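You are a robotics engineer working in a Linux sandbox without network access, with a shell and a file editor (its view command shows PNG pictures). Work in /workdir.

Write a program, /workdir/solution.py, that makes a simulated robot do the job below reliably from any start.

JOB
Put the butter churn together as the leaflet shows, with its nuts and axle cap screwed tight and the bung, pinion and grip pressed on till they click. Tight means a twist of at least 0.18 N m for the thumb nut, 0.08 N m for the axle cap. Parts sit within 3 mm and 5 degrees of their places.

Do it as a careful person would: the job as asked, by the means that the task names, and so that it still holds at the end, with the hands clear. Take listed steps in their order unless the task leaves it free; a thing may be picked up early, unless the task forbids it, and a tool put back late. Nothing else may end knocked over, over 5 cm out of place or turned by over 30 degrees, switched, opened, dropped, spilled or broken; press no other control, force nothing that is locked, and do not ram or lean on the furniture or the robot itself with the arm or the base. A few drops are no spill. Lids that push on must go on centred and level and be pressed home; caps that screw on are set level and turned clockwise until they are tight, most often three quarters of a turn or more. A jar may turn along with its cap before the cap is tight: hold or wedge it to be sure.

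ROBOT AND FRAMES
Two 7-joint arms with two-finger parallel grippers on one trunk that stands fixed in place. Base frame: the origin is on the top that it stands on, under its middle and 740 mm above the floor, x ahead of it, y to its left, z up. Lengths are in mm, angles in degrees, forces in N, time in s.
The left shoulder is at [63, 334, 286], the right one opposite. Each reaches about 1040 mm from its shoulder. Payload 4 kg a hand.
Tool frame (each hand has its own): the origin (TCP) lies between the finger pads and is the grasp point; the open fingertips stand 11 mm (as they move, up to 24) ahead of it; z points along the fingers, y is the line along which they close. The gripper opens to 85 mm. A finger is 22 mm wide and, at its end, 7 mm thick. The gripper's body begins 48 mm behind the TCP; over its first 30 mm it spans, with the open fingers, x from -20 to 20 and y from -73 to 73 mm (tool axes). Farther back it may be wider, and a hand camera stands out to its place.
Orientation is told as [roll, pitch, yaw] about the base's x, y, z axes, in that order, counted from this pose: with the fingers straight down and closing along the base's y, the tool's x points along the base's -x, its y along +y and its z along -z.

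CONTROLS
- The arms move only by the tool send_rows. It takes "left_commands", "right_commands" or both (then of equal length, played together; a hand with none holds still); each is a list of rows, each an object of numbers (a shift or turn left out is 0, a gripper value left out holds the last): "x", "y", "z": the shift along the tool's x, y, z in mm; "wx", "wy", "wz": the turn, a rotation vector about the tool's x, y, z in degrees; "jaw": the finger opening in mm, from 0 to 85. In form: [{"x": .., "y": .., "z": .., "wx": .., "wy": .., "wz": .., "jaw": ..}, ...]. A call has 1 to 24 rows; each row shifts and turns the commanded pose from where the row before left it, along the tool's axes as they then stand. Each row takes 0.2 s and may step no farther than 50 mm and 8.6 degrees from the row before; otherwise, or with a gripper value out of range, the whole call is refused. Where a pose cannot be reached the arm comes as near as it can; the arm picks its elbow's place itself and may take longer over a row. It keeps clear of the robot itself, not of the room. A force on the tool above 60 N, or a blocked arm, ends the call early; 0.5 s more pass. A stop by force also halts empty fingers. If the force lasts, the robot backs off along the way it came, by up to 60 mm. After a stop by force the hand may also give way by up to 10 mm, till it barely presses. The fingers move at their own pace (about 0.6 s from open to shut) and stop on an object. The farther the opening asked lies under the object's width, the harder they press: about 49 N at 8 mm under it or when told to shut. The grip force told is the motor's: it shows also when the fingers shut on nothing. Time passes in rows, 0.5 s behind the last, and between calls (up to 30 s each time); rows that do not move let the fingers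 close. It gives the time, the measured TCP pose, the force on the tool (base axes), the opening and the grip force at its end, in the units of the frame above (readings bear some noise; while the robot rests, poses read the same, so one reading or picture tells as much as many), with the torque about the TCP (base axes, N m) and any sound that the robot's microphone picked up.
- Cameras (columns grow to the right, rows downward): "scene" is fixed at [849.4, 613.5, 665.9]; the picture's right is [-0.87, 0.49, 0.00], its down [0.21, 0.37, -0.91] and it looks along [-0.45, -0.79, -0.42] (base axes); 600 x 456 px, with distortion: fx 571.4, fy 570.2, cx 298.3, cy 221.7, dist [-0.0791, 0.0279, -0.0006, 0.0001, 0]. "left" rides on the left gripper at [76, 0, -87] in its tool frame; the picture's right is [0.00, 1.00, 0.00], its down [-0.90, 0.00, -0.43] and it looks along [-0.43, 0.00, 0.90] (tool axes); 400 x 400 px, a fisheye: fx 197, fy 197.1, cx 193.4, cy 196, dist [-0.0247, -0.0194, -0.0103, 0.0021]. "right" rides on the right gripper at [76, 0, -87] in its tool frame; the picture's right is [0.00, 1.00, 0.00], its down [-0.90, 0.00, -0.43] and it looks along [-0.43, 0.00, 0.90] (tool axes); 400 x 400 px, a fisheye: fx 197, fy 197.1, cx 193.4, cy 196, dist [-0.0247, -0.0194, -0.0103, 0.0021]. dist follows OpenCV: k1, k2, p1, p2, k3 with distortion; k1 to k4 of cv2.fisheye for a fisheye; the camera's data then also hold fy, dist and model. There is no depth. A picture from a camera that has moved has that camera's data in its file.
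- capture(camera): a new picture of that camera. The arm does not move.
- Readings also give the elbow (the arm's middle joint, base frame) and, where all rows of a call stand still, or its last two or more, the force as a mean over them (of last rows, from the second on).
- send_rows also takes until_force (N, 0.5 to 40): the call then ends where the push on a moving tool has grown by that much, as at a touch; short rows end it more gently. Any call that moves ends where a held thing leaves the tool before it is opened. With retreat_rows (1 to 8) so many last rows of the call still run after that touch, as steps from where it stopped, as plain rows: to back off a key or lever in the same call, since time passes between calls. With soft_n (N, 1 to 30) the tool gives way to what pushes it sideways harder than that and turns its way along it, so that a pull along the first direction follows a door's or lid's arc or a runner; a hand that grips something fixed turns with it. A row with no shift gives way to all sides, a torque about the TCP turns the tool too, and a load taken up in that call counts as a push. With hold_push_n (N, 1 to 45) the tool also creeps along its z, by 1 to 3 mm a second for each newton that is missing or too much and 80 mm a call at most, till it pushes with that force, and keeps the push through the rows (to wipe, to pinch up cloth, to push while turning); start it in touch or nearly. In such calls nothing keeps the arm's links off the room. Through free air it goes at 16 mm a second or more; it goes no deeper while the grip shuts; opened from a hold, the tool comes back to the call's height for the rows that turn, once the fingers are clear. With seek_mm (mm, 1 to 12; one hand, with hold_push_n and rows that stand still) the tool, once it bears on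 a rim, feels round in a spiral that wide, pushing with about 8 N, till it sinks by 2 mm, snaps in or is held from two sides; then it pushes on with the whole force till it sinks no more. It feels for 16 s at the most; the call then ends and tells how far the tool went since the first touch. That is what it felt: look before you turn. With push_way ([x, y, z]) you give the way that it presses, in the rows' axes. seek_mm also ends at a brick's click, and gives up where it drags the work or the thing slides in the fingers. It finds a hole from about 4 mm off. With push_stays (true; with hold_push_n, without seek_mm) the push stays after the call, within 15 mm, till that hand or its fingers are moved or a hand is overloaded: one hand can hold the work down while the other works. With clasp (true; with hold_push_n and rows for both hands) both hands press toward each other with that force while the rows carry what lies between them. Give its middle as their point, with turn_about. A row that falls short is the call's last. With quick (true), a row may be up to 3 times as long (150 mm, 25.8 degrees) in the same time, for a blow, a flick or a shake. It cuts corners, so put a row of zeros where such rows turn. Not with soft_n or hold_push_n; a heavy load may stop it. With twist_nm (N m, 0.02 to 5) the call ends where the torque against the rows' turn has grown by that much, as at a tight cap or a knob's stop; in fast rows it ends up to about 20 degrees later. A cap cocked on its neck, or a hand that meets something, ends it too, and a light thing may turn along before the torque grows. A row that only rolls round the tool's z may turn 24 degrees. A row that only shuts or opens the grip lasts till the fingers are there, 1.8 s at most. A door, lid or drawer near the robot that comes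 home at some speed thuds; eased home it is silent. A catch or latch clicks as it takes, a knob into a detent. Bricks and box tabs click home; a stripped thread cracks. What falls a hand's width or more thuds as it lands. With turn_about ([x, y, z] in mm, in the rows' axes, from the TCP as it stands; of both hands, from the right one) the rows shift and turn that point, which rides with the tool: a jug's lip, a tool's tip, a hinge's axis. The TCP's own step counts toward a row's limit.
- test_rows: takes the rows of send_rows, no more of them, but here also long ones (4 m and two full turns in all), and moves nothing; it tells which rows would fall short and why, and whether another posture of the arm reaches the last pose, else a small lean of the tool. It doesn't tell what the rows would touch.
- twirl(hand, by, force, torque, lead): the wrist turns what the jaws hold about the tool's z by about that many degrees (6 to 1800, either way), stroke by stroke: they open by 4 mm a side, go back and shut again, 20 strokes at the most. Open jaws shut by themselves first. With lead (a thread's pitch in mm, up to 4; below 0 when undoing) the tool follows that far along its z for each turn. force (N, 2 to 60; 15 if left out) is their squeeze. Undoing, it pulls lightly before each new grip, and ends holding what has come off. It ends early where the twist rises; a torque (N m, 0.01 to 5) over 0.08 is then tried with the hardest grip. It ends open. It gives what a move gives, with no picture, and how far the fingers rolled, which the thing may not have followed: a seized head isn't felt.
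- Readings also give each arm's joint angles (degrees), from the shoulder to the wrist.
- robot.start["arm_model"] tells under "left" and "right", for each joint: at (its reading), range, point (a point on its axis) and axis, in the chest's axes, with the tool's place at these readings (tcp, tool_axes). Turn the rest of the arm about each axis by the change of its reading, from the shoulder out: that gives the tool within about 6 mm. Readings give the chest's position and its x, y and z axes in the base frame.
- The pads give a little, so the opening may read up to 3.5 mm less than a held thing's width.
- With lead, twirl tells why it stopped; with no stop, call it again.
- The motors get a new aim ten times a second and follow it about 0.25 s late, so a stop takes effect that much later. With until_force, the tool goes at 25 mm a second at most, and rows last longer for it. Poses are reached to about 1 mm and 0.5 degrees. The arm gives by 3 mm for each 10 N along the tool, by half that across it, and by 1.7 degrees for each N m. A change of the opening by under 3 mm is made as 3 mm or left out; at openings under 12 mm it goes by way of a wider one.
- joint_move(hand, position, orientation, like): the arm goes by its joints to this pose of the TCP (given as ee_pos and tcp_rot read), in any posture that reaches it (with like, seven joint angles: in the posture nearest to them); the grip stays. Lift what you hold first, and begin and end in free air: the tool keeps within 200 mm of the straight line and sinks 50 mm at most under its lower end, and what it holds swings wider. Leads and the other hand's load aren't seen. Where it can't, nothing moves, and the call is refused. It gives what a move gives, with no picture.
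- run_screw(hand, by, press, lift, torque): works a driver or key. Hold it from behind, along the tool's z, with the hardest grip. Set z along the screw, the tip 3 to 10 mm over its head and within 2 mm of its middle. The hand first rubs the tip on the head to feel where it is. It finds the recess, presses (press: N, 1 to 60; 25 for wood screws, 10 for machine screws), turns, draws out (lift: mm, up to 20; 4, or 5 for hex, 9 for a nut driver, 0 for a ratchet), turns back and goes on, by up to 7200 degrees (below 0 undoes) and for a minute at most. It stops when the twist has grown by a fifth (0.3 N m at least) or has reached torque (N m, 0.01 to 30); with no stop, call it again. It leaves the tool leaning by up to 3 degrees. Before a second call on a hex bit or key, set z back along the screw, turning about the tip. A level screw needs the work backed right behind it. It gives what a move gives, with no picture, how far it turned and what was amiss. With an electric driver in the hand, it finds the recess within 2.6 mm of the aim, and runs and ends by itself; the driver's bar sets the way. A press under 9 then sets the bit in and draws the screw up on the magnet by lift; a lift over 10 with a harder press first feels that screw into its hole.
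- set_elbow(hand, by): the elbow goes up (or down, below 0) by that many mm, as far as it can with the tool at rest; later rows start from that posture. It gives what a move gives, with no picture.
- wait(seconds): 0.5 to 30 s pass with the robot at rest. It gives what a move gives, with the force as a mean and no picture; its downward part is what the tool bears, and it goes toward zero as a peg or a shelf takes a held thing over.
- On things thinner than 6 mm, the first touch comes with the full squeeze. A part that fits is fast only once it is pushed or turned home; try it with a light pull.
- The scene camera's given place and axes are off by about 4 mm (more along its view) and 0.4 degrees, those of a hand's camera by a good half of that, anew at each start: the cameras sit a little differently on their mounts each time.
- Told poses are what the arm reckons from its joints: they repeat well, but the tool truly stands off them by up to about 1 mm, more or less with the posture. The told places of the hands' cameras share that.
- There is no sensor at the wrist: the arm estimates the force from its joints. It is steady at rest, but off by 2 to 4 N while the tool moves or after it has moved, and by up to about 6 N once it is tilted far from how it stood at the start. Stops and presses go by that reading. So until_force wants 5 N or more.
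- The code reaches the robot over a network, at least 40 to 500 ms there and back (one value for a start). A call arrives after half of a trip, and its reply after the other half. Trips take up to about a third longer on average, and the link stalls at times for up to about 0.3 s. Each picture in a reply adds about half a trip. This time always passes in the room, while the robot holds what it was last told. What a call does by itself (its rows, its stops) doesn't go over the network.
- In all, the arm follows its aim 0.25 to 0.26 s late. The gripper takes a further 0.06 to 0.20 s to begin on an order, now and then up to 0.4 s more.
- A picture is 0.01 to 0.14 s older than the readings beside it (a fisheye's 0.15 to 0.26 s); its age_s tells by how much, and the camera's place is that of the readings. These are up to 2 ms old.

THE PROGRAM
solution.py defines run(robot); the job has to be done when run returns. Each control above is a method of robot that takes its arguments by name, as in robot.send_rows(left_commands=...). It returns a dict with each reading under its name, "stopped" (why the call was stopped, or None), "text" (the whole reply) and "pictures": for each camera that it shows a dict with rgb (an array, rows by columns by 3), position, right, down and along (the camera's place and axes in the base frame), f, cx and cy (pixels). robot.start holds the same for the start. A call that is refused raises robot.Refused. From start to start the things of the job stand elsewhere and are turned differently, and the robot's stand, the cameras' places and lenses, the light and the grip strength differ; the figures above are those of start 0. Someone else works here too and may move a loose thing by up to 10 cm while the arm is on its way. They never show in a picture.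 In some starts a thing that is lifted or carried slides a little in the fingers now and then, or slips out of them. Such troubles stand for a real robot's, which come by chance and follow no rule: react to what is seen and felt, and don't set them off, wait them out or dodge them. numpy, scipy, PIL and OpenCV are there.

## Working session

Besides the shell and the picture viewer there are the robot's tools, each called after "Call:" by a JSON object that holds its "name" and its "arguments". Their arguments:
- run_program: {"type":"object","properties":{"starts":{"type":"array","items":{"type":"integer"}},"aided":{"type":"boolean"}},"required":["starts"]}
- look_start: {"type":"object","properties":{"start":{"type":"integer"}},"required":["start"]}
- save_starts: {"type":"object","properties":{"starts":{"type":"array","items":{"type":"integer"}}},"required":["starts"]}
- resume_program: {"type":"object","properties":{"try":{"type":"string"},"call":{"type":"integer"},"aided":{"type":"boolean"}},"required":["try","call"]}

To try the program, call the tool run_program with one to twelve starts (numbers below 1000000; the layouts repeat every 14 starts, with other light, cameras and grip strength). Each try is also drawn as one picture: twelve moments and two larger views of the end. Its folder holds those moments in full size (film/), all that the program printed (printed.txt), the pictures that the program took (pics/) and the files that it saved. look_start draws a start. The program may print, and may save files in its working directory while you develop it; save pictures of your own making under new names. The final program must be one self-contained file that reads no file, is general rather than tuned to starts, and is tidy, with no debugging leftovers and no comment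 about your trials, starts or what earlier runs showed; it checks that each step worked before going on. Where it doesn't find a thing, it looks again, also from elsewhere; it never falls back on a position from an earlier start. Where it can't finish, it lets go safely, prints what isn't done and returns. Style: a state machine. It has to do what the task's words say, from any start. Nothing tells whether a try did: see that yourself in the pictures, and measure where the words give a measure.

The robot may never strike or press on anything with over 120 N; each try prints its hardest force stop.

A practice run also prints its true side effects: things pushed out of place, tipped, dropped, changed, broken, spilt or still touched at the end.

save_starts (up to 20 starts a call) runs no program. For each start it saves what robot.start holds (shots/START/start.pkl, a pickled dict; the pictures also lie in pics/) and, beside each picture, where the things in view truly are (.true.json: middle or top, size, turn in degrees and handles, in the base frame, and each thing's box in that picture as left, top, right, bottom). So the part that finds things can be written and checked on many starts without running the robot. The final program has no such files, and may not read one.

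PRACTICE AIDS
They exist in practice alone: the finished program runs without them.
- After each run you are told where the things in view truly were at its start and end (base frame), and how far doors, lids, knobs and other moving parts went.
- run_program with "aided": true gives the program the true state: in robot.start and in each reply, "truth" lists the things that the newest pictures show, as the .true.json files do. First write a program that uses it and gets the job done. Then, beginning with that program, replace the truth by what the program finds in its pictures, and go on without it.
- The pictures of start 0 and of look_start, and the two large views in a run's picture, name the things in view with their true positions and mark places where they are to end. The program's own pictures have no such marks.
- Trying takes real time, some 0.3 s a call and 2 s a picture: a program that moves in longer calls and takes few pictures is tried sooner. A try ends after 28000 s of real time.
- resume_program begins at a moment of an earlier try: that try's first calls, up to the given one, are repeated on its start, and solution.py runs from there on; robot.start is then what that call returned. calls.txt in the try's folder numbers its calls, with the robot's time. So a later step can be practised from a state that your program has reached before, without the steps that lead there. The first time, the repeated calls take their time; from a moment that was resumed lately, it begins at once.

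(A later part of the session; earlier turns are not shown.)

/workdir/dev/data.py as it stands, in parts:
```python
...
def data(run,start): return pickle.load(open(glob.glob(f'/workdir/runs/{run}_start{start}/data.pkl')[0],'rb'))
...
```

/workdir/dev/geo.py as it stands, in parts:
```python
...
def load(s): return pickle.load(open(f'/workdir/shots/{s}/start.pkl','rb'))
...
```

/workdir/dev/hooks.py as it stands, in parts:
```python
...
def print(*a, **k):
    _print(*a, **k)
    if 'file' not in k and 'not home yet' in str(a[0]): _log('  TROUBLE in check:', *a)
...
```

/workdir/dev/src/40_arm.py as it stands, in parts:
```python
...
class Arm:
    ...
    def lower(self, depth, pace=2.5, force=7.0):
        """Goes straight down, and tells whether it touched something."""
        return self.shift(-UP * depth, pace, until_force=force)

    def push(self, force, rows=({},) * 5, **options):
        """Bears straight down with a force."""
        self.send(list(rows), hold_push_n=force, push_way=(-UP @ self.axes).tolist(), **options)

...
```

Call:
{"name": "run_program", "arguments": {"starts": [30,40,16,26,14,45,54,55,56,57,58,59], "aided": true}}

```text
start 30: the program ran to its end; ended at 1907 s after 734 calls; force stops 0; side effects: none; picture: runs/030_start30/film.png
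truly, at the start (base frame, mm): churn base middle [210.0, -395.0, 96.0], turned 90.0 degrees; churn jar middle [93.0, -204.0, 48.0], turned 63.0 degrees; paddle dasher middle [132.0, -561.0, 85.0], turned 111.0 degrees; churn lid middle [246.0, -104.0, 13.0], turned 93.0 degrees; pillar middle [55.0, -698.0, 70.0], turned 66.0 degrees; pillar middle [76.0, -650.0, 70.0], turned 66.0 degrees; pillar middle [97.0, -603.0, 70.0], turned 66.0 degrees; gear bridge middle [295.0, -607.0, 10.0], turned 79.0 degrees; bearing bush middle [104.0, -691.0, 20.0], turned 66.0 degrees; gear wheel middle [246.0, -236.0, 12.0], turned 84.0 degrees; filler bung middle [125.0, -643.0, 20.0], turned 66.0 degrees; thumb nut middle [361.0, -487.0, 7.0], turned 80.0 degrees; thumb nut middle [381.0, -417.0, 7.0], turned 91.0 degrees; pinion middle [350.0, -361.0, 12.0], turned 111.0 degrees; axle cap middle [424.0, -318.0, 10.0], turned 129.0 degrees; crank grip middle [371.0, -218.0, 20.0], turned 77.0 degrees
truly, at the end (base frame, mm): churn base middle [237.0, -402.0, 96.0], turned 98.0 degrees; churn jar middle [247.0, -401.0, 68.0], turned 157.0 degrees; paddle dasher middle [247.0, -401.0, 101.0], turned 177.0 degrees; churn lid middle [248.0, -401.0, 122.0], turned 98.0 degrees; pillar middle [274.0, -334.0, 80.0], turned 165.0 degrees; pillar middle [291.0, -457.0, 80.0], turned 160.0 degrees; pillar middle [182.0, -410.0, 80.0], turned 155.0 degrees; gear bridge middle [233.0, -403.0, 149.0], turned 98.0 degrees; bearing bush middle [248.0, -401.0, 149.0], turned 158.0 degrees; gear wheel middle [182.0, -410.0, 171.0], turned 99.0 degrees; filler bung middle [277.0, -397.0, 131.0], turned 122.0 degrees; thumb nut middle [291.0, -457.0, 157.0], turned 63.0 degrees; thumb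 nut middle [274.0, -334.0, 157.0], turned 103.0 degrees; pinion middle [247.0, -401.0, 171.0], turned 121.0 degrees; axle cap middle [182.0, -410.0, 188.0], turned 137.0 degrees; crank grip middle [177.0, -377.0, 187.0], turned 12.0 degrees
take: the jar is not where it should be
the wheel is not home yet: 0.0 mm high, 0.4 mm aside, 2.5 degrees askew

start 40: the program ran to its end; ended at 1602 s after 758 calls; force stops 0; side effects: none; picture: runs/030_start40/film.png
truly, at the start (base frame, mm): churn base middle [210.0, -395.0, 96.0], turned 90.0 degrees; churn jar middle [89.0, -208.0, 48.0], turned 100.0 degrees; paddle dasher middle [123.0, -554.0, 85.0], turned 113.0 degrees; churn lid middle [271.0, -105.0, 13.0], turned 105.0 degrees; pillar middle [51.0, -694.0, 70.0], turned 68.0 degrees; pillar middle [70.0, -645.0, 70.0], turned 68.0 degrees; pillar middle [90.0, -597.0, 70.0], turned 68.0 degrees; gear bridge middle [317.0, -599.0, 10.0], turned 78.0 degrees; bearing bush middle [100.0, -685.0, 20.0], turned 68.0 degrees; gear wheel middle [236.0, -240.0, 12.0], turned 86.0 degrees; filler bung middle [119.0, -637.0, 20.0], turned 68.0 degrees; thumb nut middle [427.0, -472.0, 7.0], turned 63.0 degrees; thumb nut middle [347.0, -456.0, 7.0], turned 64.0 degrees; pinion middle [340.0, -317.0, 12.0], turned 71.0 degrees; axle cap middle [352.0, -395.0, 10.0], turned 57.0 degrees; crank grip middle [403.0, -255.0, 20.0], turned 64.0 degrees
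truly, at the end (base frame, mm): churn base middle [233.0, -396.0, 96.0], turned 92.0 degrees; churn jar middle [244.0, -396.0, 68.0], turned 169.0 degrees; paddle dasher middle [244.0, -396.0, 101.0], turned -167.0 degrees; churn lid middle [244.0, -395.0, 122.0], turned 91.0 degrees; pillar middle [178.0, -397.0, 80.0], turned 154.0 degrees; pillar middle [278.0, -332.0, 80.0], turned 158.0 degrees; pillar middle [281.0, -456.0, 80.0], turned 153.0 degrees; gear bridge middle [229.0, -396.0, 149.0], turned 92.0 degrees; bearing bush middle [244.0, -396.0, 149.0], turned 156.0 degrees; gear wheel middle [178.0, -398.0, 171.0], turned 90.0 degrees; filler bung middle [274.0, -395.0, 131.0], turned 109.0 degrees; thumb nut middle [277.0, -332.0, 157.0], turned 66.0 degrees; thumb nut middle [281.0, -456.0, 157.0], turned 92.0 degrees; pinion middle [244.0, -396.0, 171.0], turned 60.0 degrees; axle cap middle [178.0, -397.0, 188.0], turned 105.0 degrees; crank grip middle [178.0, -364.0, 187.0], turned -1.0 degrees
carry: the dasher slipped out of the fingers
take: the lid is not where it should be

start 16: the program ran to its end; ended at 1626 s after 720 calls; force stops 0; side effects: none; picture: runs/030_start16/film.png
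truly, at the start (base frame, mm): churn base middle [210.0, -395.0, 96.0], turned 90.0 degrees; churn jar middle [94.0, -204.0, 48.0], turned 63.0 degrees; paddle dasher middle [132.0, -561.0, 85.0], turned 111.0 degrees; churn lid middle [246.0, -104.0, 13.0], turned 93.0 degrees; pillar middle [55.0, -698.0, 70.0], turned 66.0 degrees; pillar middle [76.0, -650.0, 70.0], turned 66.0 degrees; pillar middle [97.0, -603.0, 70.0], turned 66.0 degrees; gear bridge middle [295.0, -607.0, 10.0], turned 79.0 degrees; bearing bush middle [104.0, -691.0, 20.0], turned 66.0 degrees; gear wheel middle [246.0, -236.0, 12.0], turned 84.0 degrees; filler bung middle [125.0, -643.0, 20.0], turned 66.0 degrees; thumb nut middle [361.0, -487.0, 7.0], turned 80.0 degrees; thumb nut middle [381.0, -416.0, 7.0], turned 91.0 degrees; pinion middle [350.0, -361.0, 12.0], turned 111.0 degrees; axle cap middle [424.0, -318.0, 10.0], turned 129.0 degrees; crank grip middle [371.0, -218.0, 20.0], turned 77.0 degrees
truly, at the end (base frame, mm): churn base middle [259.0, -427.0, 96.0], turned 94.0 degrees; churn jar middle [269.0, -426.0, 68.0], turned 129.0 degrees; paddle dasher middle [269.0, -427.0, 101.0], turned -173.0 degrees; churn lid middle [269.0, -427.0, 122.0], turned 88.0 degrees; pillar middle [300.0, -362.0, 80.0], turned 151.0 degrees; pillar middle [203.0, -431.0, 80.0], turned 157.0 degrees; pillar middle [308.0, -486.0, 80.0], turned 152.0 degrees; gear bridge middle [254.0, -428.0, 149.0], turned 94.0 degrees; bearing bush middle [269.0, -427.0, 149.0], turned 151.0 degrees; gear wheel middle [204.0, -431.0, 171.0], turned 94.0 degrees; filler bung middle [299.0, -427.0, 131.0], turned 113.0 degrees; thumb nut middle [309.0, -486.0, 157.0], turned 131.0 degrees; thumb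 nut middle [300.0, -362.0, 157.0], turned 95.0 degrees; pinion middle [270.0, -428.0, 171.0], turned 116.0 degrees; axle cap middle [204.0, -431.0, 188.0], turned 133.0 degrees; crank grip middle [201.0, -397.0, 187.0], turned 10.0 degrees
the nut is not home yet: 6.9 mm high, 0.5 mm aside, 0.0 degrees askew

start 26: the program ran to its end; ended at 1933 s after 815 calls; force stops 0; side effects: none; picture: runs/030_start26/film.png
truly, at the start (base frame, mm): churn base middle [210.0, -395.0, 96.0], turned 90.0 degrees; churn jar middle [89.0, -208.0, 48.0], turned 100.0 degrees; paddle dasher middle [123.0, -554.0, 85.0], turned 113.0 degrees; churn lid middle [271.0, -105.0, 13.0], turned 105.0 degrees; pillar middle [51.0, -694.0, 70.0], turned 68.0 degrees; pillar middle [70.0, -645.0, 70.0], turned 68.0 degrees; pillar middle [90.0, -597.0, 70.0], turned 68.0 degrees; gear bridge middle [317.0, -599.0, 10.0], turned 78.0 degrees; bearing bush middle [100.0, -685.0, 20.0], turned 68.0 degrees; gear wheel middle [236.0, -240.0, 12.0], turned 86.0 degrees; filler bung middle [119.0, -637.0, 20.0], turned 68.0 degrees; thumb nut middle [427.0, -472.0, 7.0], turned 63.0 degrees; thumb nut middle [347.0, -456.0, 7.0], turned 64.0 degrees; pinion middle [340.0, -317.0, 12.0], turned 71.0 degrees; axle cap middle [352.0, -395.0, 10.0], turned 57.0 degrees; crank grip middle [403.0, -255.0, 20.0], turned 64.0 degrees
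truly, at the end (base frame, mm): churn base middle [236.0, -393.0, 96.0], turned 88.0 degrees; churn jar middle [246.0, -394.0, 68.0], turned 166.0 degrees; paddle dasher middle [246.0, -393.0, 101.0], turned -177.0 degrees; churn lid middle [246.0, -393.0, 122.0], turned 88.0 degrees; pillar middle [283.0, -332.0, 80.0], turned 158.0 degrees; pillar middle [180.0, -392.0, 80.0], turned 154.0 degrees; pillar middle [279.0, -457.0, 80.0], turned 146.0 degrees; gear bridge middle [231.0, -393.0, 149.0], turned 88.0 degrees; bearing bush middle [246.0, -393.0, 149.0], turned 154.0 degrees; gear wheel middle [180.0, -392.0, 171.0], turned 88.0 degrees; filler bung middle [276.0, -394.0, 131.0], turned 106.0 degrees; thumb nut middle [283.0, -332.0, 157.0], turned 73.0 degrees; thumb nut middle [280.0, -456.0, 157.0], turned 93.0 degrees; pinion middle [246.0, -393.0, 171.0], turned 66.0 degrees; axle cap middle [180.0, -391.0, 188.0], turned 69.0 degrees; crank grip middle [182.0, -358.0, 187.0], turned -6.0 degrees
carry: the lid slipped out of the fingers
take: the lid is not where it should be
the wheel is not home yet: 0.0 mm high, 0.2 mm aside, 3.5 degrees askew

start 14: the program ran to its end; ended at 1474 s after 650 calls; force stops 0; side effects: none; picture: runs/030_start14/film.png
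truly, at the start (base frame, mm): churn base middle [220.0, -387.0, 96.0], turned 91.0 degrees; churn jar middle [113.0, -218.0, 48.0], turned 88.0 degrees; paddle dasher middle [140.0, -553.0, 85.0], turned 114.0 degrees; churn lid middle [174.0, -90.0, 13.0], turned 79.0 degrees; pillar middle [69.0, -693.0, 70.0], turned 69.0 degrees; pillar middle [88.0, -644.0, 70.0], turned 69.0 degrees; pillar middle [107.0, -596.0, 70.0], turned 69.0 degrees; gear bridge middle [316.0, -607.0, 10.0], turned 108.0 degrees; bearing bush middle [118.0, -684.0, 20.0], turned 69.0 degrees; gear wheel middle [295.0, -230.0, 12.0], turned 90.0 degrees; filler bung middle [137.0, -636.0, 20.0], turned 69.0 degrees; thumb nut middle [431.0, -421.0, 7.0], turned 75.0 degrees; thumb nut middle [379.0, -415.0, 7.0], turned 68.0 degrees; pinion middle [366.0, -334.0, 12.0], turned 91.0 degrees; axle cap middle [430.0, -352.0, 10.0], turned 119.0 degrees; crank grip middle [323.0, -146.0, 20.0], turned 58.0 degrees
truly, at the end (base frame, mm): churn base middle [234.0, -388.0, 96.0], turned 91.0 degrees; churn jar middle [245.0, -388.0, 68.0], turned 163.0 degrees; paddle dasher middle [245.0, -388.0, 101.0], turned -175.0 degrees; churn lid middle [246.0, -388.0, 122.0], turned 91.0 degrees; pillar middle [180.0, -389.0, 80.0], turned 145.0 degrees; pillar middle [279.0, -325.0, 80.0], turned 152.0 degrees; pillar middle [281.0, -449.0, 80.0], turned 147.0 degrees; gear bridge middle [230.0, -388.0, 149.0], turned 91.0 degrees; bearing bush middle [245.0, -388.0, 149.0], turned 147.0 degrees; gear wheel middle [179.0, -389.0, 171.0], turned 91.0 degrees; filler bung middle [276.0, -387.0, 131.0], turned 115.0 degrees; thumb nut middle [281.0, -449.0, 157.0], turned 84.0 degrees; thumb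 nut middle [280.0, -325.0, 157.0], turned 59.0 degrees; pinion middle [245.0, -388.0, 171.0], turned 94.0 degrees; axle cap middle [179.0, -388.0, 188.0], turned 123.0 degrees; crank grip middle [179.0, -355.0, 187.0], turned -32.0 degrees
aim: the left hand does not get to [ 245. -341.  134.]

start 45: the program ran to its end; ended at 1835 s after 874 calls; force stops 0; side effects: none; picture: runs/030_start45/film.png
truly, at the start (base frame, mm): churn base middle [227.0, -389.0, 96.0], turned 85.0 degrees; churn jar middle [170.0, -225.0, 48.0], turned 86.0 degrees; paddle dasher middle [53.0, -500.0, 85.0], turned 134.0 degrees; churn lid middle [185.0, -96.0, 13.0], turned 70.0 degrees; pillar middle [36.0, -656.0, 70.0], turned 89.0 degrees; pillar middle [37.0, -604.0, 70.0], turned 89.0 degrees; pillar middle [37.0, -552.0, 70.0], turned 89.0 degrees; gear bridge middle [270.0, -645.0, 10.0], turned 124.0 degrees; bearing bush middle [79.0, -630.0, 20.0], turned 89.0 degrees; gear wheel middle [295.0, -230.0, 12.0], turned 90.0 degrees; filler bung middle [79.0, -578.0, 20.0], turned 89.0 degrees; thumb nut middle [418.0, -383.0, 7.0], turned 67.0 degrees; thumb nut middle [387.0, -501.0, 7.0], turned 120.0 degrees; pinion middle [346.0, -320.0, 12.0], turned 88.0 degrees; axle cap middle [391.0, -246.0, 10.0], turned 70.0 degrees; crank grip middle [328.0, -111.0, 20.0], turned 125.0 degrees
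truly, at the end (base frame, mm): churn base middle [239.0, -390.0, 96.0], turned 85.0 degrees; churn jar middle [249.0, -392.0, 68.0], turned 160.0 degrees; paddle dasher middle [249.0, -392.0, 101.0], turned -165.0 degrees; churn lid middle [249.0, -391.0, 122.0], turned 85.0 degrees; pillar middle [184.0, -385.0, 80.0], turned 175.0 degrees; pillar middle [290.0, -332.0, 80.0], turned 176.0 degrees; pillar middle [279.0, -456.0, 80.0], turned 176.0 degrees; gear bridge middle [234.0, -390.0, 149.0], turned 85.0 degrees; bearing bush middle [249.0, -392.0, 149.0], turned 170.0 degrees; gear wheel middle [184.0, -386.0, 171.0], turned 86.0 degrees; filler bung middle [279.0, -394.0, 131.0], turned 110.0 degrees; thumb nut middle [290.0, -333.0, 157.0], turned 54.0 degrees; thumb nut middle [279.0, -456.0, 157.0], turned -137.0 degrees; pinion middle [249.0, -392.0, 171.0], turned 79.0 degrees; axle cap middle [184.0, -385.0, 188.0], turned 52.0 degrees; crank grip middle [186.0, -352.0, 187.0], turned 30.0 degrees
take: the lid is not where it should be
carry: the nut slipped out of the fingers

start 54: the program ran to its end; ended at 1626 s after 712 calls; force stops 0; side effects: none; picture: runs/030_start54/film.png
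truly, at the start (base frame, mm): churn base middle [210.0, -395.0, 96.0], turned 90.0 degrees; churn jar middle [89.0, -208.0, 48.0], turned 100.0 degrees; paddle dasher middle [123.0, -554.0, 85.0], turned 113.0 degrees; churn lid middle [271.0, -105.0, 13.0], turned 105.0 degrees; pillar middle [51.0, -694.0, 70.0], turned 68.0 degrees; pillar middle [70.0, -645.0, 70.0], turned 68.0 degrees; pillar middle [90.0, -597.0, 70.0], turned 68.0 degrees; gear bridge middle [317.0, -599.0, 10.0], turned 78.0 degrees; bearing bush middle [100.0, -685.0, 20.0], turned 68.0 degrees; gear wheel middle [236.0, -240.0, 12.0], turned 86.0 degrees; filler bung middle [119.0, -637.0, 20.0], turned 68.0 degrees; thumb nut middle [427.0, -472.0, 7.0], turned 63.0 degrees; thumb nut middle [347.0, -456.0, 7.0], turned 64.0 degrees; pinion middle [340.0, -317.0, 12.0], turned 71.0 degrees; axle cap middle [352.0, -395.0, 10.0], turned 57.0 degrees; crank grip middle [403.0, -255.0, 20.0], turned 64.0 degrees
truly, at the end (base frame, mm): churn base middle [239.0, -389.0, 96.0], turned 84.0 degrees; churn jar middle [249.0, -391.0, 68.0], turned 162.0 degrees; paddle dasher middle [249.0, -390.0, 101.0], turned 179.0 degrees; churn lid middle [249.0, -391.0, 122.0], turned 83.0 degrees; pillar middle [183.0, -383.0, 80.0], turned 154.0 degrees; pillar middle [291.0, -332.0, 80.0], turned 150.0 degrees; pillar middle [278.0, -455.0, 80.0], turned 145.0 degrees; gear bridge middle [234.0, -389.0, 149.0], turned 84.0 degrees; bearing bush middle [249.0, -390.0, 149.0], turned 151.0 degrees; gear wheel middle [184.0, -384.0, 171.0], turned 84.0 degrees; filler bung middle [279.0, -395.0, 131.0], turned 100.0 degrees; thumb nut middle [291.0, -332.0, 157.0], turned 64.0 degrees; thumb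 nut middle [278.0, -456.0, 157.0], turned 82.0 degrees; pinion middle [249.0, -390.0, 171.0], turned 61.0 degrees; axle cap middle [184.0, -383.0, 188.0], turned 56.0 degrees; crank grip middle [187.0, -350.0, 187.0], turned -6.0 degrees
the wheel is not home yet: 0.0 mm high, 0.4 mm aside, 4.5 degrees askew

start 55: the program ran to its end; ended at 1541 s after 732 calls; force stops 0; side effects: none; picture: runs/030_start55/film.png
truly, at the start (base frame, mm): churn base middle [217.0, -388.0, 96.0], turned 85.0 degrees; churn jar middle [101.0, -206.0, 48.0], turned 93.0 degrees; paddle dasher middle [64.0, -548.0, 85.0], turned 144.0 degrees; churn lid middle [233.0, -88.0, 13.0], turned 78.0 degrees; pillar middle [75.0, -705.0, 70.0], turned 99.0 degrees; pillar middle [66.0, -653.0, 70.0], turned 99.0 degrees; pillar middle [58.0, -602.0, 70.0], turned 99.0 degrees; gear bridge middle [259.0, -596.0, 10.0], turned 95.0 degrees; bearing bush middle [112.0, -672.0, 20.0], turned 100.0 degrees; gear wheel middle [295.0, -230.0, 12.0], turned 90.0 degrees; filler bung middle [104.0, -621.0, 20.0], turned 99.0 degrees; thumb nut middle [419.0, -474.0, 7.0], turned 67.0 degrees; thumb nut middle [361.0, -435.0, 7.0], turned 71.0 degrees; pinion middle [365.0, -331.0, 12.0], turned 112.0 degrees; axle cap middle [393.0, -240.0, 10.0], turned 94.0 degrees; crank grip middle [386.0, -176.0, 20.0], turned 96.0 degrees
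truly, at the end (base frame, mm): churn base middle [242.0, -393.0, 96.0], turned 89.0 degrees; churn jar middle [252.0, -394.0, 68.0], turned 168.0 degrees; paddle dasher middle [251.0, -394.0, 101.0], turned -151.0 degrees; churn lid middle [252.0, -394.0, 122.0], turned 88.0 degrees; pillar middle [286.0, -456.0, 80.0], turned -178.0 degrees; pillar middle [186.0, -392.0, 80.0], turned -177.0 degrees; pillar middle [288.0, -332.0, 80.0], turned 180.0 degrees; gear bridge middle [237.0, -394.0, 149.0], turned 89.0 degrees; bearing bush middle [252.0, -394.0, 149.0], turned 174.0 degrees; gear wheel middle [186.0, -392.0, 171.0], turned 89.0 degrees; filler bung middle [282.0, -395.0, 131.0], turned 109.0 degrees; thumb nut middle [289.0, -332.0, 157.0], turned 78.0 degrees; thumb nut middle [286.0, -456.0, 157.0], turned 71.0 degrees; pinion middle [252.0, -394.0, 171.0], turned 54.0 degrees; axle cap middle [186.0, -392.0, 188.0], turned 79.0 degrees; crank grip middle [187.0, -358.0, 187.0], turned 22.0 degrees
the dasher is not home yet: 0.0 mm high, 4.5 mm aside, 0.0 degrees askew
the dasher is not home yet: 0.0 mm high, 3.4 mm aside, 0.0 degrees askew
take: the bridge is not where it should be

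start 56: the program ran to its end; ended at 1696 s after 705 calls; force stops 0; side effects: none; picture: runs/030_start56/film.png
truly, at the start (base frame, mm): churn base middle [220.0, -387.0, 96.0], turned 91.0 degrees; churn jar middle [113.0, -218.0, 48.0], turned 88.0 degrees; paddle dasher middle [140.0, -553.0, 85.0], turned 114.0 degrees; churn lid middle [174.0, -90.0, 13.0], turned 79.0 degrees; pillar middle [69.0, -693.0, 70.0], turned 69.0 degrees; pillar middle [88.0, -644.0, 70.0], turned 69.0 degrees; pillar middle [107.0, -596.0, 70.0], turned 69.0 degrees; gear bridge middle [316.0, -607.0, 10.0], turned 108.0 degrees; bearing bush middle [118.0, -684.0, 20.0], turned 69.0 degrees; gear wheel middle [295.0, -230.0, 12.0], turned 90.0 degrees; filler bung middle [137.0, -636.0, 20.0], turned 69.0 degrees; thumb nut middle [431.0, -421.0, 7.0], turned 75.0 degrees; thumb nut middle [379.0, -415.0, 7.0], turned 68.0 degrees; pinion middle [366.0, -334.0, 12.0], turned 91.0 degrees; axle cap middle [430.0, -352.0, 10.0], turned 119.0 degrees; crank grip middle [323.0, -146.0, 20.0], turned 58.0 degrees
truly, at the end (base frame, mm): churn base middle [235.0, -386.0, 96.0], turned 90.0 degrees; churn jar middle [246.0, -386.0, 68.0], turned 161.0 degrees; paddle dasher middle [246.0, -386.0, 101.0], turned -176.0 degrees; churn lid middle [246.0, -387.0, 122.0], turned 90.0 degrees; pillar middle [181.0, -386.0, 80.0], turned 156.0 degrees; pillar middle [281.0, -324.0, 80.0], turned 150.0 degrees; pillar middle [282.0, -448.0, 80.0], turned 145.0 degrees; gear bridge middle [231.0, -387.0, 149.0], turned 90.0 degrees; bearing bush middle [246.0, -387.0, 149.0], turned 145.0 degrees; gear wheel middle [180.0, -387.0, 171.0], turned 89.0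 degrees; filler bung middle [276.0, -386.0, 131.0], turned 114.0 degrees; thumb nut middle [282.0, -448.0, 157.0], turned 83.0 degrees; thumb nut middle [281.0, -324.0, 157.0], turned 64.0 degrees; pinion middle [246.0, -386.0, 171.0], turned 93.0 degrees; axle cap middle [180.0, -387.0, 188.0], turned 123.0 degrees; crank grip middle [181.0, -353.0, 187.0], turned -31.0 degrees
take: the nut is not where it should be

start 57: the program ran to its end; ended at 1792 s after 737 calls; force stops 0; side effects: none; picture: runs/030_start57/film.png
truly, at the start (base frame, mm): churn base middle [209.0, -387.0, 96.0], turned 93.0 degrees; churn jar middle [110.0, -191.0, 48.0], turned 95.0 degrees; paddle dasher middle [86.0, -553.0, 85.0], turned 121.0 degrees; churn lid middle [245.0, -103.0, 13.0], turned 88.0 degrees; pillar middle [33.0, -700.0, 70.0], turned 76.0 degrees; pillar middle [46.0, -650.0, 70.0], turned 76.0 degrees; pillar middle [59.0, -599.0, 70.0], turned 76.0 degrees; gear bridge middle [362.0, -648.0, 10.0], turned 96.0 degrees; bearing bush middle [80.0, -685.0, 20.0], turned 76.0 degrees; gear wheel middle [295.0, -230.0, 12.0], turned 90.0 degrees; filler bung middle [93.0, -635.0, 20.0], turned 76.0 degrees; thumb nut middle [336.0, -489.0, 7.0], turned 79.0 degrees; thumb nut middle [364.0, -332.0, 7.0], turned 104.0 degrees; pinion middle [418.0, -427.0, 12.0], turned 89.0 degrees; axle cap middle [412.0, -359.0, 10.0], turned 76.0 degrees; crank grip middle [395.0, -216.0, 20.0], turned 104.0 degrees
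truly, at the end (base frame, mm): churn base middle [238.0, -384.0, 96.0], turned 93.0 degrees; churn jar middle [249.0, -384.0, 68.0], turned -177.0 degrees; paddle dasher middle [248.0, -384.0, 101.0], turned -144.0 degrees; churn lid middle [249.0, -384.0, 122.0], turned 93.0 degrees; pillar middle [288.0, -444.0, 80.0], turned 173.0 degrees; pillar middle [182.0, -388.0, 80.0], turned 173.0 degrees; pillar middle [280.0, -319.0, 80.0], turned 170.0 degrees; gear bridge middle [234.0, -385.0, 149.0], turned 93.0 degrees; bearing bush middle [249.0, -384.0, 149.0], turned 167.0 degrees; gear wheel middle [182.0, -388.0, 171.0], turned 92.0 degrees; filler bung middle [279.0, -383.0, 131.0], turned 112.0 degrees; thumb nut middle [287.0, -444.0, 157.0], turned 90.0 degrees; thumb nut middle [280.0, -320.0, 157.0], turned 98.0 degrees; pinion middle [248.0, -384.0, 171.0], turned 122.0 degrees; axle cap middle [183.0, -388.0, 188.0], turned 83.0 degrees; crank grip middle [181.0, -354.0, 187.0], turned 38.0 degrees
the dasher is not home yet: 0.0 mm high, 2.7 mm aside, 0.0 degrees askew
the lid is not home yet: 0.0 mm high, 1.2 mm aside, 8.6 degrees askew
carry: the bridge slipped out of the fingers

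start 58: the program ran to its end; ended at 1810 s after 844 calls; force stops 0; side effects: none; picture: runs/030_start58/film.png
truly, at the start (base frame, mm): churn base middle [210.0, -395.0, 96.0], turned 90.0 degrees; churn jar middle [94.0, -204.0, 48.0], turned 63.0 degrees; paddle dasher middle [132.0, -561.0, 85.0], turned 111.0 degrees; churn lid middle [246.0, -104.0, 13.0], turned 93.0 degrees; pillar middle [55.0, -698.0, 70.0], turned 66.0 degrees; pillar middle [76.0, -650.0, 70.0], turned 66.0 degrees; pillar middle [97.0, -603.0, 70.0], turned 66.0 degrees; gear bridge middle [295.0, -607.0, 10.0], turned 79.0 degrees; bearing bush middle [104.0, -691.0, 20.0], turned 66.0 degrees; gear wheel middle [246.0, -236.0, 12.0], turned 84.0 degrees; filler bung middle [125.0, -643.0, 20.0], turned 66.0 degrees; thumb nut middle [361.0, -487.0, 7.0], turned 80.0 degrees; thumb nut middle [381.0, -416.0, 7.0], turned 91.0 degrees; pinion middle [350.0, -361.0, 12.0], turned 111.0 degrees; axle cap middle [424.0, -318.0, 10.0], turned 129.0 degrees; crank grip middle [371.0, -218.0, 20.0], turned 77.0 degrees
truly, at the end (base frame, mm): churn base middle [245.0, -383.0, 96.0], turned 80.0 degrees; churn jar middle [256.0, -386.0, 68.0], turned 120.0 degrees; paddle dasher middle [256.0, -385.0, 101.0], turned 163.0 degrees; churn lid middle [256.0, -385.0, 122.0], turned 80.0 degrees; pillar middle [190.0, -373.0, 80.0], turned 145.0 degrees; pillar middle [301.0, -331.0, 80.0], turned 138.0 degrees; pillar middle [280.0, -453.0, 80.0], turned 134.0 degrees; gear bridge middle [241.0, -383.0, 149.0], turned 80.0 degrees; bearing bush middle [256.0, -385.0, 149.0], turned 142.0 degrees; gear wheel middle [191.0, -374.0, 171.0], turned 79.0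 degrees; filler bung middle [285.0, -391.0, 131.0], turned 104.0 degrees; thumb nut middle [279.0, -452.0, 157.0], turned 83.0 degrees; thumb nut middle [301.0, -330.0, 157.0], turned 81.0 degrees; pinion middle [256.0, -385.0, 171.0], turned 87.0 degrees; axle cap middle [191.0, -373.0, 188.0], turned 118.0 degrees; crank grip middle [197.0, -340.0, 187.0], turned -3.0 degrees
take: the hand met something over the pinion
set_aside: the pinion slipped out of the fingers
the wheel is not home yet: 0.0 mm high, 0.2 mm aside, 6.6 degrees askew

start 59: the program ran to its end; ended at 1608 s after 662 calls; force stops 0; side effects: none; picture: runs/030_start59/film.png
truly, at the start (base frame, mm): churn base middle [227.0, -389.0, 96.0], turned 85.0 degrees; churn jar middle [170.0, -225.0, 48.0], turned 86.0 degrees; paddle dasher middle [53.0, -500.0, 85.0], turned 134.0 degrees; churn lid middle [185.0, -96.0, 13.0], turned 70.0 degrees; pillar middle [36.0, -656.0, 70.0], turned 89.0 degrees; pillar middle [37.0, -604.0, 70.0], turned 89.0 degrees; pillar middle [37.0, -552.0, 70.0], turned 89.0 degrees; gear bridge middle [270.0, -645.0, 10.0], turned 124.0 degrees; bearing bush middle [79.0, -630.0, 20.0], turned 89.0 degrees; gear wheel middle [295.0, -230.0, 12.0], turned 90.0 degrees; filler bung middle [79.0, -578.0, 20.0], turned 89.0 degrees; thumb nut middle [418.0, -383.0, 7.0], turned 67.0 degrees; thumb nut middle [387.0, -501.0, 7.0], turned 120.0 degrees; pinion middle [346.0, -320.0, 12.0], turned 88.0 degrees; axle cap middle [391.0, -246.0, 10.0], turned 70.0 degrees; crank grip middle [328.0, -111.0, 20.0], turned 125.0 degrees
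truly, at the end (base frame, mm): churn base middle [237.0, -390.0, 96.0], turned 85.0 degrees; churn jar middle [247.0, -392.0, 68.0], turned 159.0 degrees; paddle dasher middle [247.0, -392.0, 101.0], turned -138.0 degrees; churn lid middle [248.0, -392.0, 122.0], turned 84.0 degrees; pillar middle [182.0, -385.0, 80.0], turned 177.0 degrees; pillar middle [289.0, -332.0, 80.0], turned 178.0 degrees; pillar middle [278.0, -456.0, 80.0], turned 178.0 degrees; gear bridge middle [233.0, -390.0, 149.0], turned 85.0 degrees; bearing bush middle [248.0, -392.0, 149.0], turned 173.0 degrees; gear wheel middle [182.0, -385.0, 171.0], turned 85.0 degrees; filler bung middle [278.0, -395.0, 131.0], turned 109.0 degrees; thumb nut middle [289.0, -332.0, 157.0], turned 53.0 degrees; thumb nut middle [278.0, -456.0, 157.0], turned 127.0 degrees; pinion middle [247.0, -392.0, 171.0], turned 107.0 degrees; axle cap middle [182.0, -385.0, 188.0], turned 53.0 degrees; crank grip middle [185.0, -351.0, 187.0], turned 31.0 degrees
```

```bash
cd /workdir && python3 dev/sum.py 030; python3 - <<'E'
import pickle
D=pickle.load(open('/workdir/runs/030_start16/data.pkl','rb')); last=None
for i,d in enumerate(D):
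    t={x['name'].split()[-1]:x for x in d['truth'] if x['name'] in('churn base','churn lid')}
    if len(t)==2:
        s=(t['base']['centre'][:2],t['base']['yaw'],t['lid']['yaw'])
        if s!=last: print(i,d['tag'],d['kind'],d['time'],s)
        last=s
E
```

```text
030_start14 END 1474.1 left 0 jar=p pillar=pS ~nut=2171 2171 cap=p ~cap=1442
      jar:aim: the left hand does not get to [ 245. -341.  134.]
      final 16 seen; lid[2.0, -0.2, 0.0], pillar[2.0, -0.1, 0.0], bung[2.0, 0.3, 0.0]
030_start16 END 1625.6 left 0 pillar=p ~nut=2162 229 1865 aside=11 wheel=p cap=pS ~cap=1442
      nut:check: the nut is not home yet: 6.9 mm high, 0.5 mm aside, 0.0 degrees askew
      final 16 seen; lid[-0.0, -0.7, 0.0] dy-6, bung[-0.1, -2.8, 0.0], pinion[0.9, -1.8, 0.0] tilt1
030_start26 END 1932.2 left 0 aside=111 ~nut=2161 2171 wheel=pWS ~cap=1442
      lid:carry: the lid slipped out of the fingers
      lid:take: the lid is not where it should be
      wheel:check: the wheel is not home yet: 0.0 mm high, 0.2 mm aside, 3.5 degrees askew
      final 16 seen; 
030_start30 END 1905.9 left 0 ~nut=2162 2172 aside=1 wheel=pW cap=pS ~cap=1442
      jar:take: the jar is not where it should be
      wheel:check: the wheel is not home yet: 0.0 mm high, 0.4 mm aside, 2.5 degrees askew
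      final 16 seen; 
030_start40 END 1601.6 left 0 aside=11 nut=pp ~nut=2161 2171 wheel=pW cap=p ~cap=1442
      dasher:carry: the dasher slipped out of the fingers
      lid:take: the lid is not where it should be
      final 16 seen; grip[2.2, -0.1, 0.0]
030_start45 END 1835.0 left 0 aside=1 bush=pS nut=p ~nut=2171 2177 wheel=pW cap=p ~cap=1414
      lid:take: the lid is not where it should be
      nut:carry: the nut slipped out of the fingers
      final 16 seen; 
030_start54 END 1626.2 left 0 aside=111 pillar=p ~nut=2161 2168 wheel=pWS ~cap=1442
      wheel:check: the wheel is not home yet: 0.0 mm high, 0.4 mm aside, 4.5 degrees askew
      final 16 seen; 
030_start55 END 1541.3 left 0 dasher=pS pillar=pp ~nut=2162 2177 nut=p wheel=pW cap=p ~cap=1421
      dasher:check: the dasher is not home yet: 0.0 mm high, 4.5 mm aside, 0.0 degrees askew
      dasher:check: the dasher is not home yet: 0.0 mm high, 3.4 mm aside, 0.0 degrees askew
      bridge:take: the bridge is not where it should be
      final 16 seen; 
030_start56 END 1695.5 left 0 pillar=p ~nut=2171 2171 ~cap=1442
      nut:take: the nut is not where it should be
      final 16 seen; pillar[2.0, -0.0, 0.0], grip[2.0, -1.0, 0.0]
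030_start57 END 1791.5 left 0 aside=1 ~nut=2162 2171 wheel=p cap=pS ~cap=1421
      dasher:check: the dasher is not home yet: 0.0 mm high, 2.7 mm aside, 0.0 degrees askew
      lid:check: the lid is not home yet: 0.0 mm high, 1.2 mm aside, 8.6 degrees askew
      bridge:carry: the bridge slipped out of the fingers
      final 16 seen; 
030_start58 END 1809.9 left 0 pillar=pp bridge=p ~nut=2161 2162 aside=111 wheel=pWS ~cap=1442
      pinion:take: the hand met something over the pinion
      pinion:set_aside: the pinion slipped out of the fingers
      wheel:check: the wheel is not home yet: 0.0 mm high, 0.2 mm aside, 6.6 degrees askew
      final 16 seen; 
030_start59 END 1607.6 left 0 aside=1 pillar=p ~nut=2162 2185 ~cap=1413
      final 16 seen; bung[1.3, -1.4, 0.0]
0 survey jar 12.0 ([210.0, -395.0], 90.0, 93.0)
7 pull_base jar 69.3 ([238.0, -403.0], 99.0, 93.0)
24 aim lid 245.2 ([238.0, -403.0], 99.0, 98.0)
25 check lid 270.8 ([238.0, -403.0], 99.0, 99.0)
55 check bush 635.9 ([238.0, -403.0], 99.0, 98.0)
60 check nut 888.0 ([237.0, -401.0], 101.0, 100.0)
65 check nut 982.9 ([259.0, -427.0], 94.0, 88.0)
```

```bash
cd /workdir && f=runs/030_start16/log.txt; n=$(grep -n "TROUBLE" $f | cut -d: -f1); sed -n "$((n-44)),$((n+24))p" $f | sed 's/  */ /g; s/\[ /[/g; s/ \]/]/g; s/send_//; s/(right hand): //; s/stopped in row/@/; s/until_force/uf/; s/hold_push_n/push/' | tr -d "'{}" | cut -c1-260
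```

```text
 . 917.2 1 [360.7 -486.6 28.2] h-67.4 l-0.1 F[-3. 1.6 0.9] w42.0
 . 918.1 1 [362.3 -486.8 28.] h-67.4 l-0.1 F[1.6 0.1 0.4] w42.0
 . 919.0 1 [361.4 -485.7 27.9] h-67.4 l-0.1 F[2.3 -0.7 2.5] w42.0
 . 919.9 1 [361.5 -486.8 27.4] h-67.4 l-0.1 F[0.6 0.9 1.9] w42.0
 . 921.1 1 [361.5 -487. 27.8] h-67.4 l0.4 F[0.5 0. 2.1] w28.0
 . 922.6 4 [361.5 -487. 53.] h-67.4 l0.4 F[1.5 1.1 -1.] w28.0
carry nut t=922.6
 . 926.7 17 [292.3 -454.6 242.3] h10.8 l0.4 F[0.1 0.9 0.3] w28.0
 . 927.9 3 [294.1 -453.8 212.4] h10.7 l-0.1 F[0.1 1.6 2.8] w28.0
aim nut t=927.9
 . 928.8 1 [294.2 -454. 212.8] h10.7 l-0.1 F[0.1 1.5 2.8] w28.0
 look #64 nut [294.1 -454. 185.] y78.1 ERR [0.1 1. -0.]
 fit 0.68/823 moved [-0.2 0.4 0.] base [246.9 -399.7 0.] y10.3 ERR [-0.3 -0.7 0.] dy-0.7
 fit 0.67/86 moved [0. 0. 0.] nut [294.1 -454. 185.] y78.1 ERR [0.1 1. -0.]
 . 930.4 2 [293.7 -454.9 199.3] h10.2 l0.4 F[1.8 0. 0.7] w28.0
 . 931.2 1 [293.8 -454.8 199.1] h10.2 l0.6 F[1.6 0.9 0.9] w28.0
 . 932.1 1 [293.3 -453.9 200.2] h10.2 l0.6 F[1.2 1.5 1.5] w28.0
 . 933.0 1 [293.8 -454.5 200.1] h10.7 l0.5 F[0.5 2.1 1.4] w28.0
 . 933.9 1 [293.6 -454.6 199.9] h10.2 l0.5 F[1.1 2. 1.3] w28.0
insert nut t=933.9
 . 936.3 8 uf: 7.0 [293.5 -453.5 185.3] h10.2 l0.3 F[0.9 0.6 1.] w28.0 @ 8 
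screw nut t=936.3
 . 938.0 5 push: 6 [293.5 -453.5 185.3] h10.3 l0.3 F[1.3 1.6 5.9] w28.0
 . 975.7 twirl0 by: 720, force: 25, torque: 0.3, lead: 1.25 [289.2 -466.1 174.4] h-19.0 l0.2 F[0.2 0.4 -1.1] w0.0 fingers rolled: 229.0 strokes: 3 stopped: the grip shut on nothing
release nut t=975.7
 . 977.0 1 [289.3 -466.1 174.4] h-19.0 l0.2 F[0.3 0.7 -0.7] w42.3
 . 978.7 5 [290. -466.3 240.1] h-19.0 l0.2 F[-1. 1.8 1.] w42.3
check nut t=978.7
 . 981.0 8 [292.6 -454.8 239.9] h27.0 l0.0 F[1.4 3.5 1.8] w60.5
 . 982.0 2 [294.2 -454.4 239.8] h26.9 l0.0 F[0.1 4.1 1.] w60.5
 . 982.9 1 [294.1 -454.4 239.8] h26.9 l0.0 F[0. 4.1 1.] w60.5
 look #65 
 . 987.0 16 [292.3 -454.2 240.4] h-83.0 l0.0 F[0. 2.4 0.5] w60.5
 . 988.1 2 [293. -454.6 240.4] h-83.0 l0.0 F[0.9 2.2 0.3] w60.5
 . 989.0 1 [292.9 -454.6 240.4] h-83.0 l0.0 F[0.9 2.2 0.3] w60.5
 look #66 
 fit 0.23/1546 moved [0.9 -2. 0.] base [248.3 -403.2 0.] y8.8 ERR [-21. 23.1 0.] dy4.8
 search base [0.24@273,-430, 0.12@341,-400, 0.10@281,-338, 0.07@215,-492]
 fit 0.64/1803 moved [0.2 0.4 0.] base [269.1 -426.3 0.] y3.9 ERR [-0.3 -0. 0.] dy-0.1
 fit 0.19/1909 moved [0.4 -0.3 0.] base [339.3 -400. 0.] y-41.8 ERR [69.9 26.2 0.] dy-45.8
 fit 0.16/1682 moved [1. -1. 0.] base [282.9 -341.7 0.] y-5.2 ERR [13.6 84.5 0.] dy-9.2
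 fit 0.16/1586 moved [-0.4 0.2 0.] base [211.5 -491.5 0.] y34.4 ERR [-57.8 -65.2 0.] dy30.4
 search nut [0.85@309,-486]
 fit 0.68/179 moved [0.2 -0.3 -0.1] nut [309.1 -485.3 156.9] y10.3 ERR [0.1 0.7 0.9]
 TROUBLE in check: the nut is not home yet: 6.9 mm high, 0.5 mm aside, 0.0 degrees askew
regrip nut t=989.0
 . 993.9 13 [309. -486.1 238.7] h3.6 l0.0 F[0.1 2. -1.1] w42.3
 . 995.3 3 [309.3 -484.1 210.7] h4.1 l-0.1 F[0.1 0.7 2.2] w42.3
 . 996.1 1 [309.1 -486.1 211.5] h4.1 l-0.2 F[-0.2 0.8 1.8] w42.3
 . 998.0 6 uf: 10 [309.2 -485.4 185.9] h4.1 l-0.1 F[-0.7 0.7 1.8] w42.3
 . 998.9 1 [308.8 -485.6 184.8] h4.1 l-0.1 F[1.5 1.5 1.] w42.3
 . 1000.1 1 [308.8 -485.1 184.7] h3.6 l-0.1 F[2.6 3.6 2.6] w27.3
insert nut t=1000.1
 . 1001.0 1 [308.9 -485.1 184.7] h4.1 l0.2 F[3.2 6.1 0.8] w27.3
 . 1001.9 1 [308.9 -485.1 184.7] h4.1 l0.2 F[3.2 6.7 1.1] w27.3
 . 1002.8 1 [308.9 -485.2 184.7] h4.1 l0.2 F[3.2 6.6 1.1] w27.3
 . 1003.6 1 [308.7 -485.2 184.7] h3.7 l-0.4 F[1.5 7.1 2.7] w27.3
 . 1004.5 1 [308.6 -485.5 184.7] h3.9 l-0.4 F[2.7 6.9 1.1] w27.3
 . 1005.8 2 uf: 7.0 [308.7 -485.2 184.7] h3.8 l-0.4 F[2.6 4.8 1.] w27.3 @ 2 
screw nut t=1005.8
 . 1007.5 5 push: 6 [308.6 -485.5 184.7] h3.9 l-0.4 F[2.7 7.5 3.8] w27.3
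 . 1056.8 twirl0 by: 720, force: 25, torque: 0.3, lead: 1.25 [308.6 -484.9 182.4] h-176.4 l-0.3 F[0.7 0.8 -0.2] w41.3 fingers rolled: 720.0 strokes: 5
 . 1116.2 twirl0 by: 720, force: 25, torque: 0.3, lead: 1.25 [309. -485.1 179.9] h-176.6 l-0.8 F[1.1 1.6 -1.4] w41.3 fingers rolled: 720.0 strokes: 5
 . 1167.9 twirl0 by: 720, force: 25, torque: 0.3, lead: 1.25 [308.9 -485.2 177.2] h-7.5 l0.9 F[0.4 1.6 2.1] w41.3 fingers rolled: 425.0 strokes: 5 stopped: the twist at the wrist rose to the torque asked for
release nut t=1167.9
 . 1168.8 1 [308.9 -485.2 177.2] h-7.5 l0.9 F[0.4 1.5 2.1] w41.3
 . 1170.4 5 [308.7 -484.7 241.4] h-7.5 l0.7 F[1.3 2. 1.2] w41.3
check nut t=1170.4
 . 1172.3 6 [309. -485.4 238.9] h23.1 l0.0 F[1.5 2.1 3.2] w60.5
```

```bash
cd /workdir && cat > dev/t_moves.py <<'E'
import glob,pickle,numpy as np,sys
N=['axle cap', 'bearing bush', 'churn base', 'churn jar', 'churn lid', 'crank grip', 'filler bung', 'gear bridge', 'gear wheel', 'paddle dasher', 'pinion', 'thumb nut']
for f in sorted(sum((glob.glob(f'/workdir/runs/{r}_start*/data.pkl') for r in sys.argv[1:]),[])):
    D=pickle.load(open(f,'rb')); last={}; out=[]
    for i,d in enumerate(D):
        for n in N:
            ts=[t for t in d['truth'] if t['name']==n and t['foot_top_z'][0]<12]
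            if not ts or (n=='thumb nut' and len(ts)<2): continue
            c=np.array(sorted(t['centre'][:2] for t in ts))
            if n in last:
                j,p,y=last[n]; m=min(np.abs(c-p).max(),np.abs(c[::-1]-p).max())
                held=any(e['tag']=='take' and e['part'] and e['part'][0]==n.split()[-1] and e['pos'][2]<150 for e in D[j:i])
                if m>4 and not(n=='churn base' and d['tag']=='pull_base' and D[i-1]['tag']=='pull_base'):
                    out.append(f"{n.split()[-1]} {m:.0f}mm {ts[0]['yaw']-y:.0f}deg #{j}-{i} {D[j]['tag']}>{d['tag']}:{d['kind']}{' (after low look)' if held else ''}")
            last[n]=(i,c,ts[0]['yaw'])
    out=[o for o in out if not('after low look' in o and 'take>take' in o)]
    if out: print(f.split('/')[-2],'; '.join(out))
E
python3 dev/t_moves.py 020 022 028 029 030 | cut -c1-260
```

```text
Traceback (most recent call last):
  File "/workdir/dev/t_moves.py", line 12, in <module>
    held=any(e['tag']=='take' and e['part'] and e['part'][0]==n.split()[-1] and e['pos'][2]<150 for e in D[j:i])
  File "/workdir/dev/t_moves.py", line 12, in <genexpr>
    held=any(e['tag']=='take' and e['part'] and e['part'][0]==n.split()[-1] and e['pos'][2]<150 for e in D[j:i])
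                                  ~^^^^^^^^
KeyError: 'part'
```

```bash
cd /workdir && sed -i "s/e\['part'\] and/e.get('part') and/" dev/t_moves.py && python3 dev/t_moves.py 022 028 029 030 | python3 -c "
import sys
for l in sys.stdin:
    r,rest=l.strip().split(' ',1); xs=[x for x in rest.split('; ') if 'after low' not in x or 'take>find' in x]
    if xs: print(r,'; '.join(xs)[:250])"
```

```text
022_start29 bridge 89mm 0deg #56-57 take>take:bridge
022_start30 pinion 97mm 1deg #8-9 take>take:jar
022_start33 pinion 54mm -7deg #7-8 take>pull_base:jar
022_start39 bridge 69mm 2deg #48-49 take>take:bridge
029_start42 lid 87mm -2deg #22-23 take>take:lid
029_start45 pinion 72mm -7deg #6-7 take>take:jar
029_start46 nut 58mm 0deg #57-58 take>take:nut
029_start47 bush 79mm -198deg #55-56 take>find:bush (after low look); bush 110mm 206deg #65-76 inspect>inspect:bush; bush 7mm -29deg #78-79 inspect>inspect:bush
029_start51 lid 79mm -1deg #24-25 take>take:lid
029_start52 nut 48mm 0deg #58-59 take>find:nut (after low look); nut 29mm 0deg #68-69 inspect>inspect:nut; nut 8mm 0deg #71-72 inspect>inspect:nut
030_start16 base 26mm -7deg #64-65 aim>check:nut
030_start26 lid 7mm 0deg #25-26 take>find:lid (after low look); lid 97mm -1deg #33-34 take>take:lid
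030_start30 jar 94mm 0deg #11-12 take>take:jar
030_start40 lid 75mm 1deg #33-34 take>take:lid
030_start45 lid 85mm 0deg #24-25 take>take:lid
030_start55 bridge 82mm 2deg #52-53 take>take:bridge
030_start58 pinion 9mm -6deg #81-82 take>find:pinion (after low look)
```

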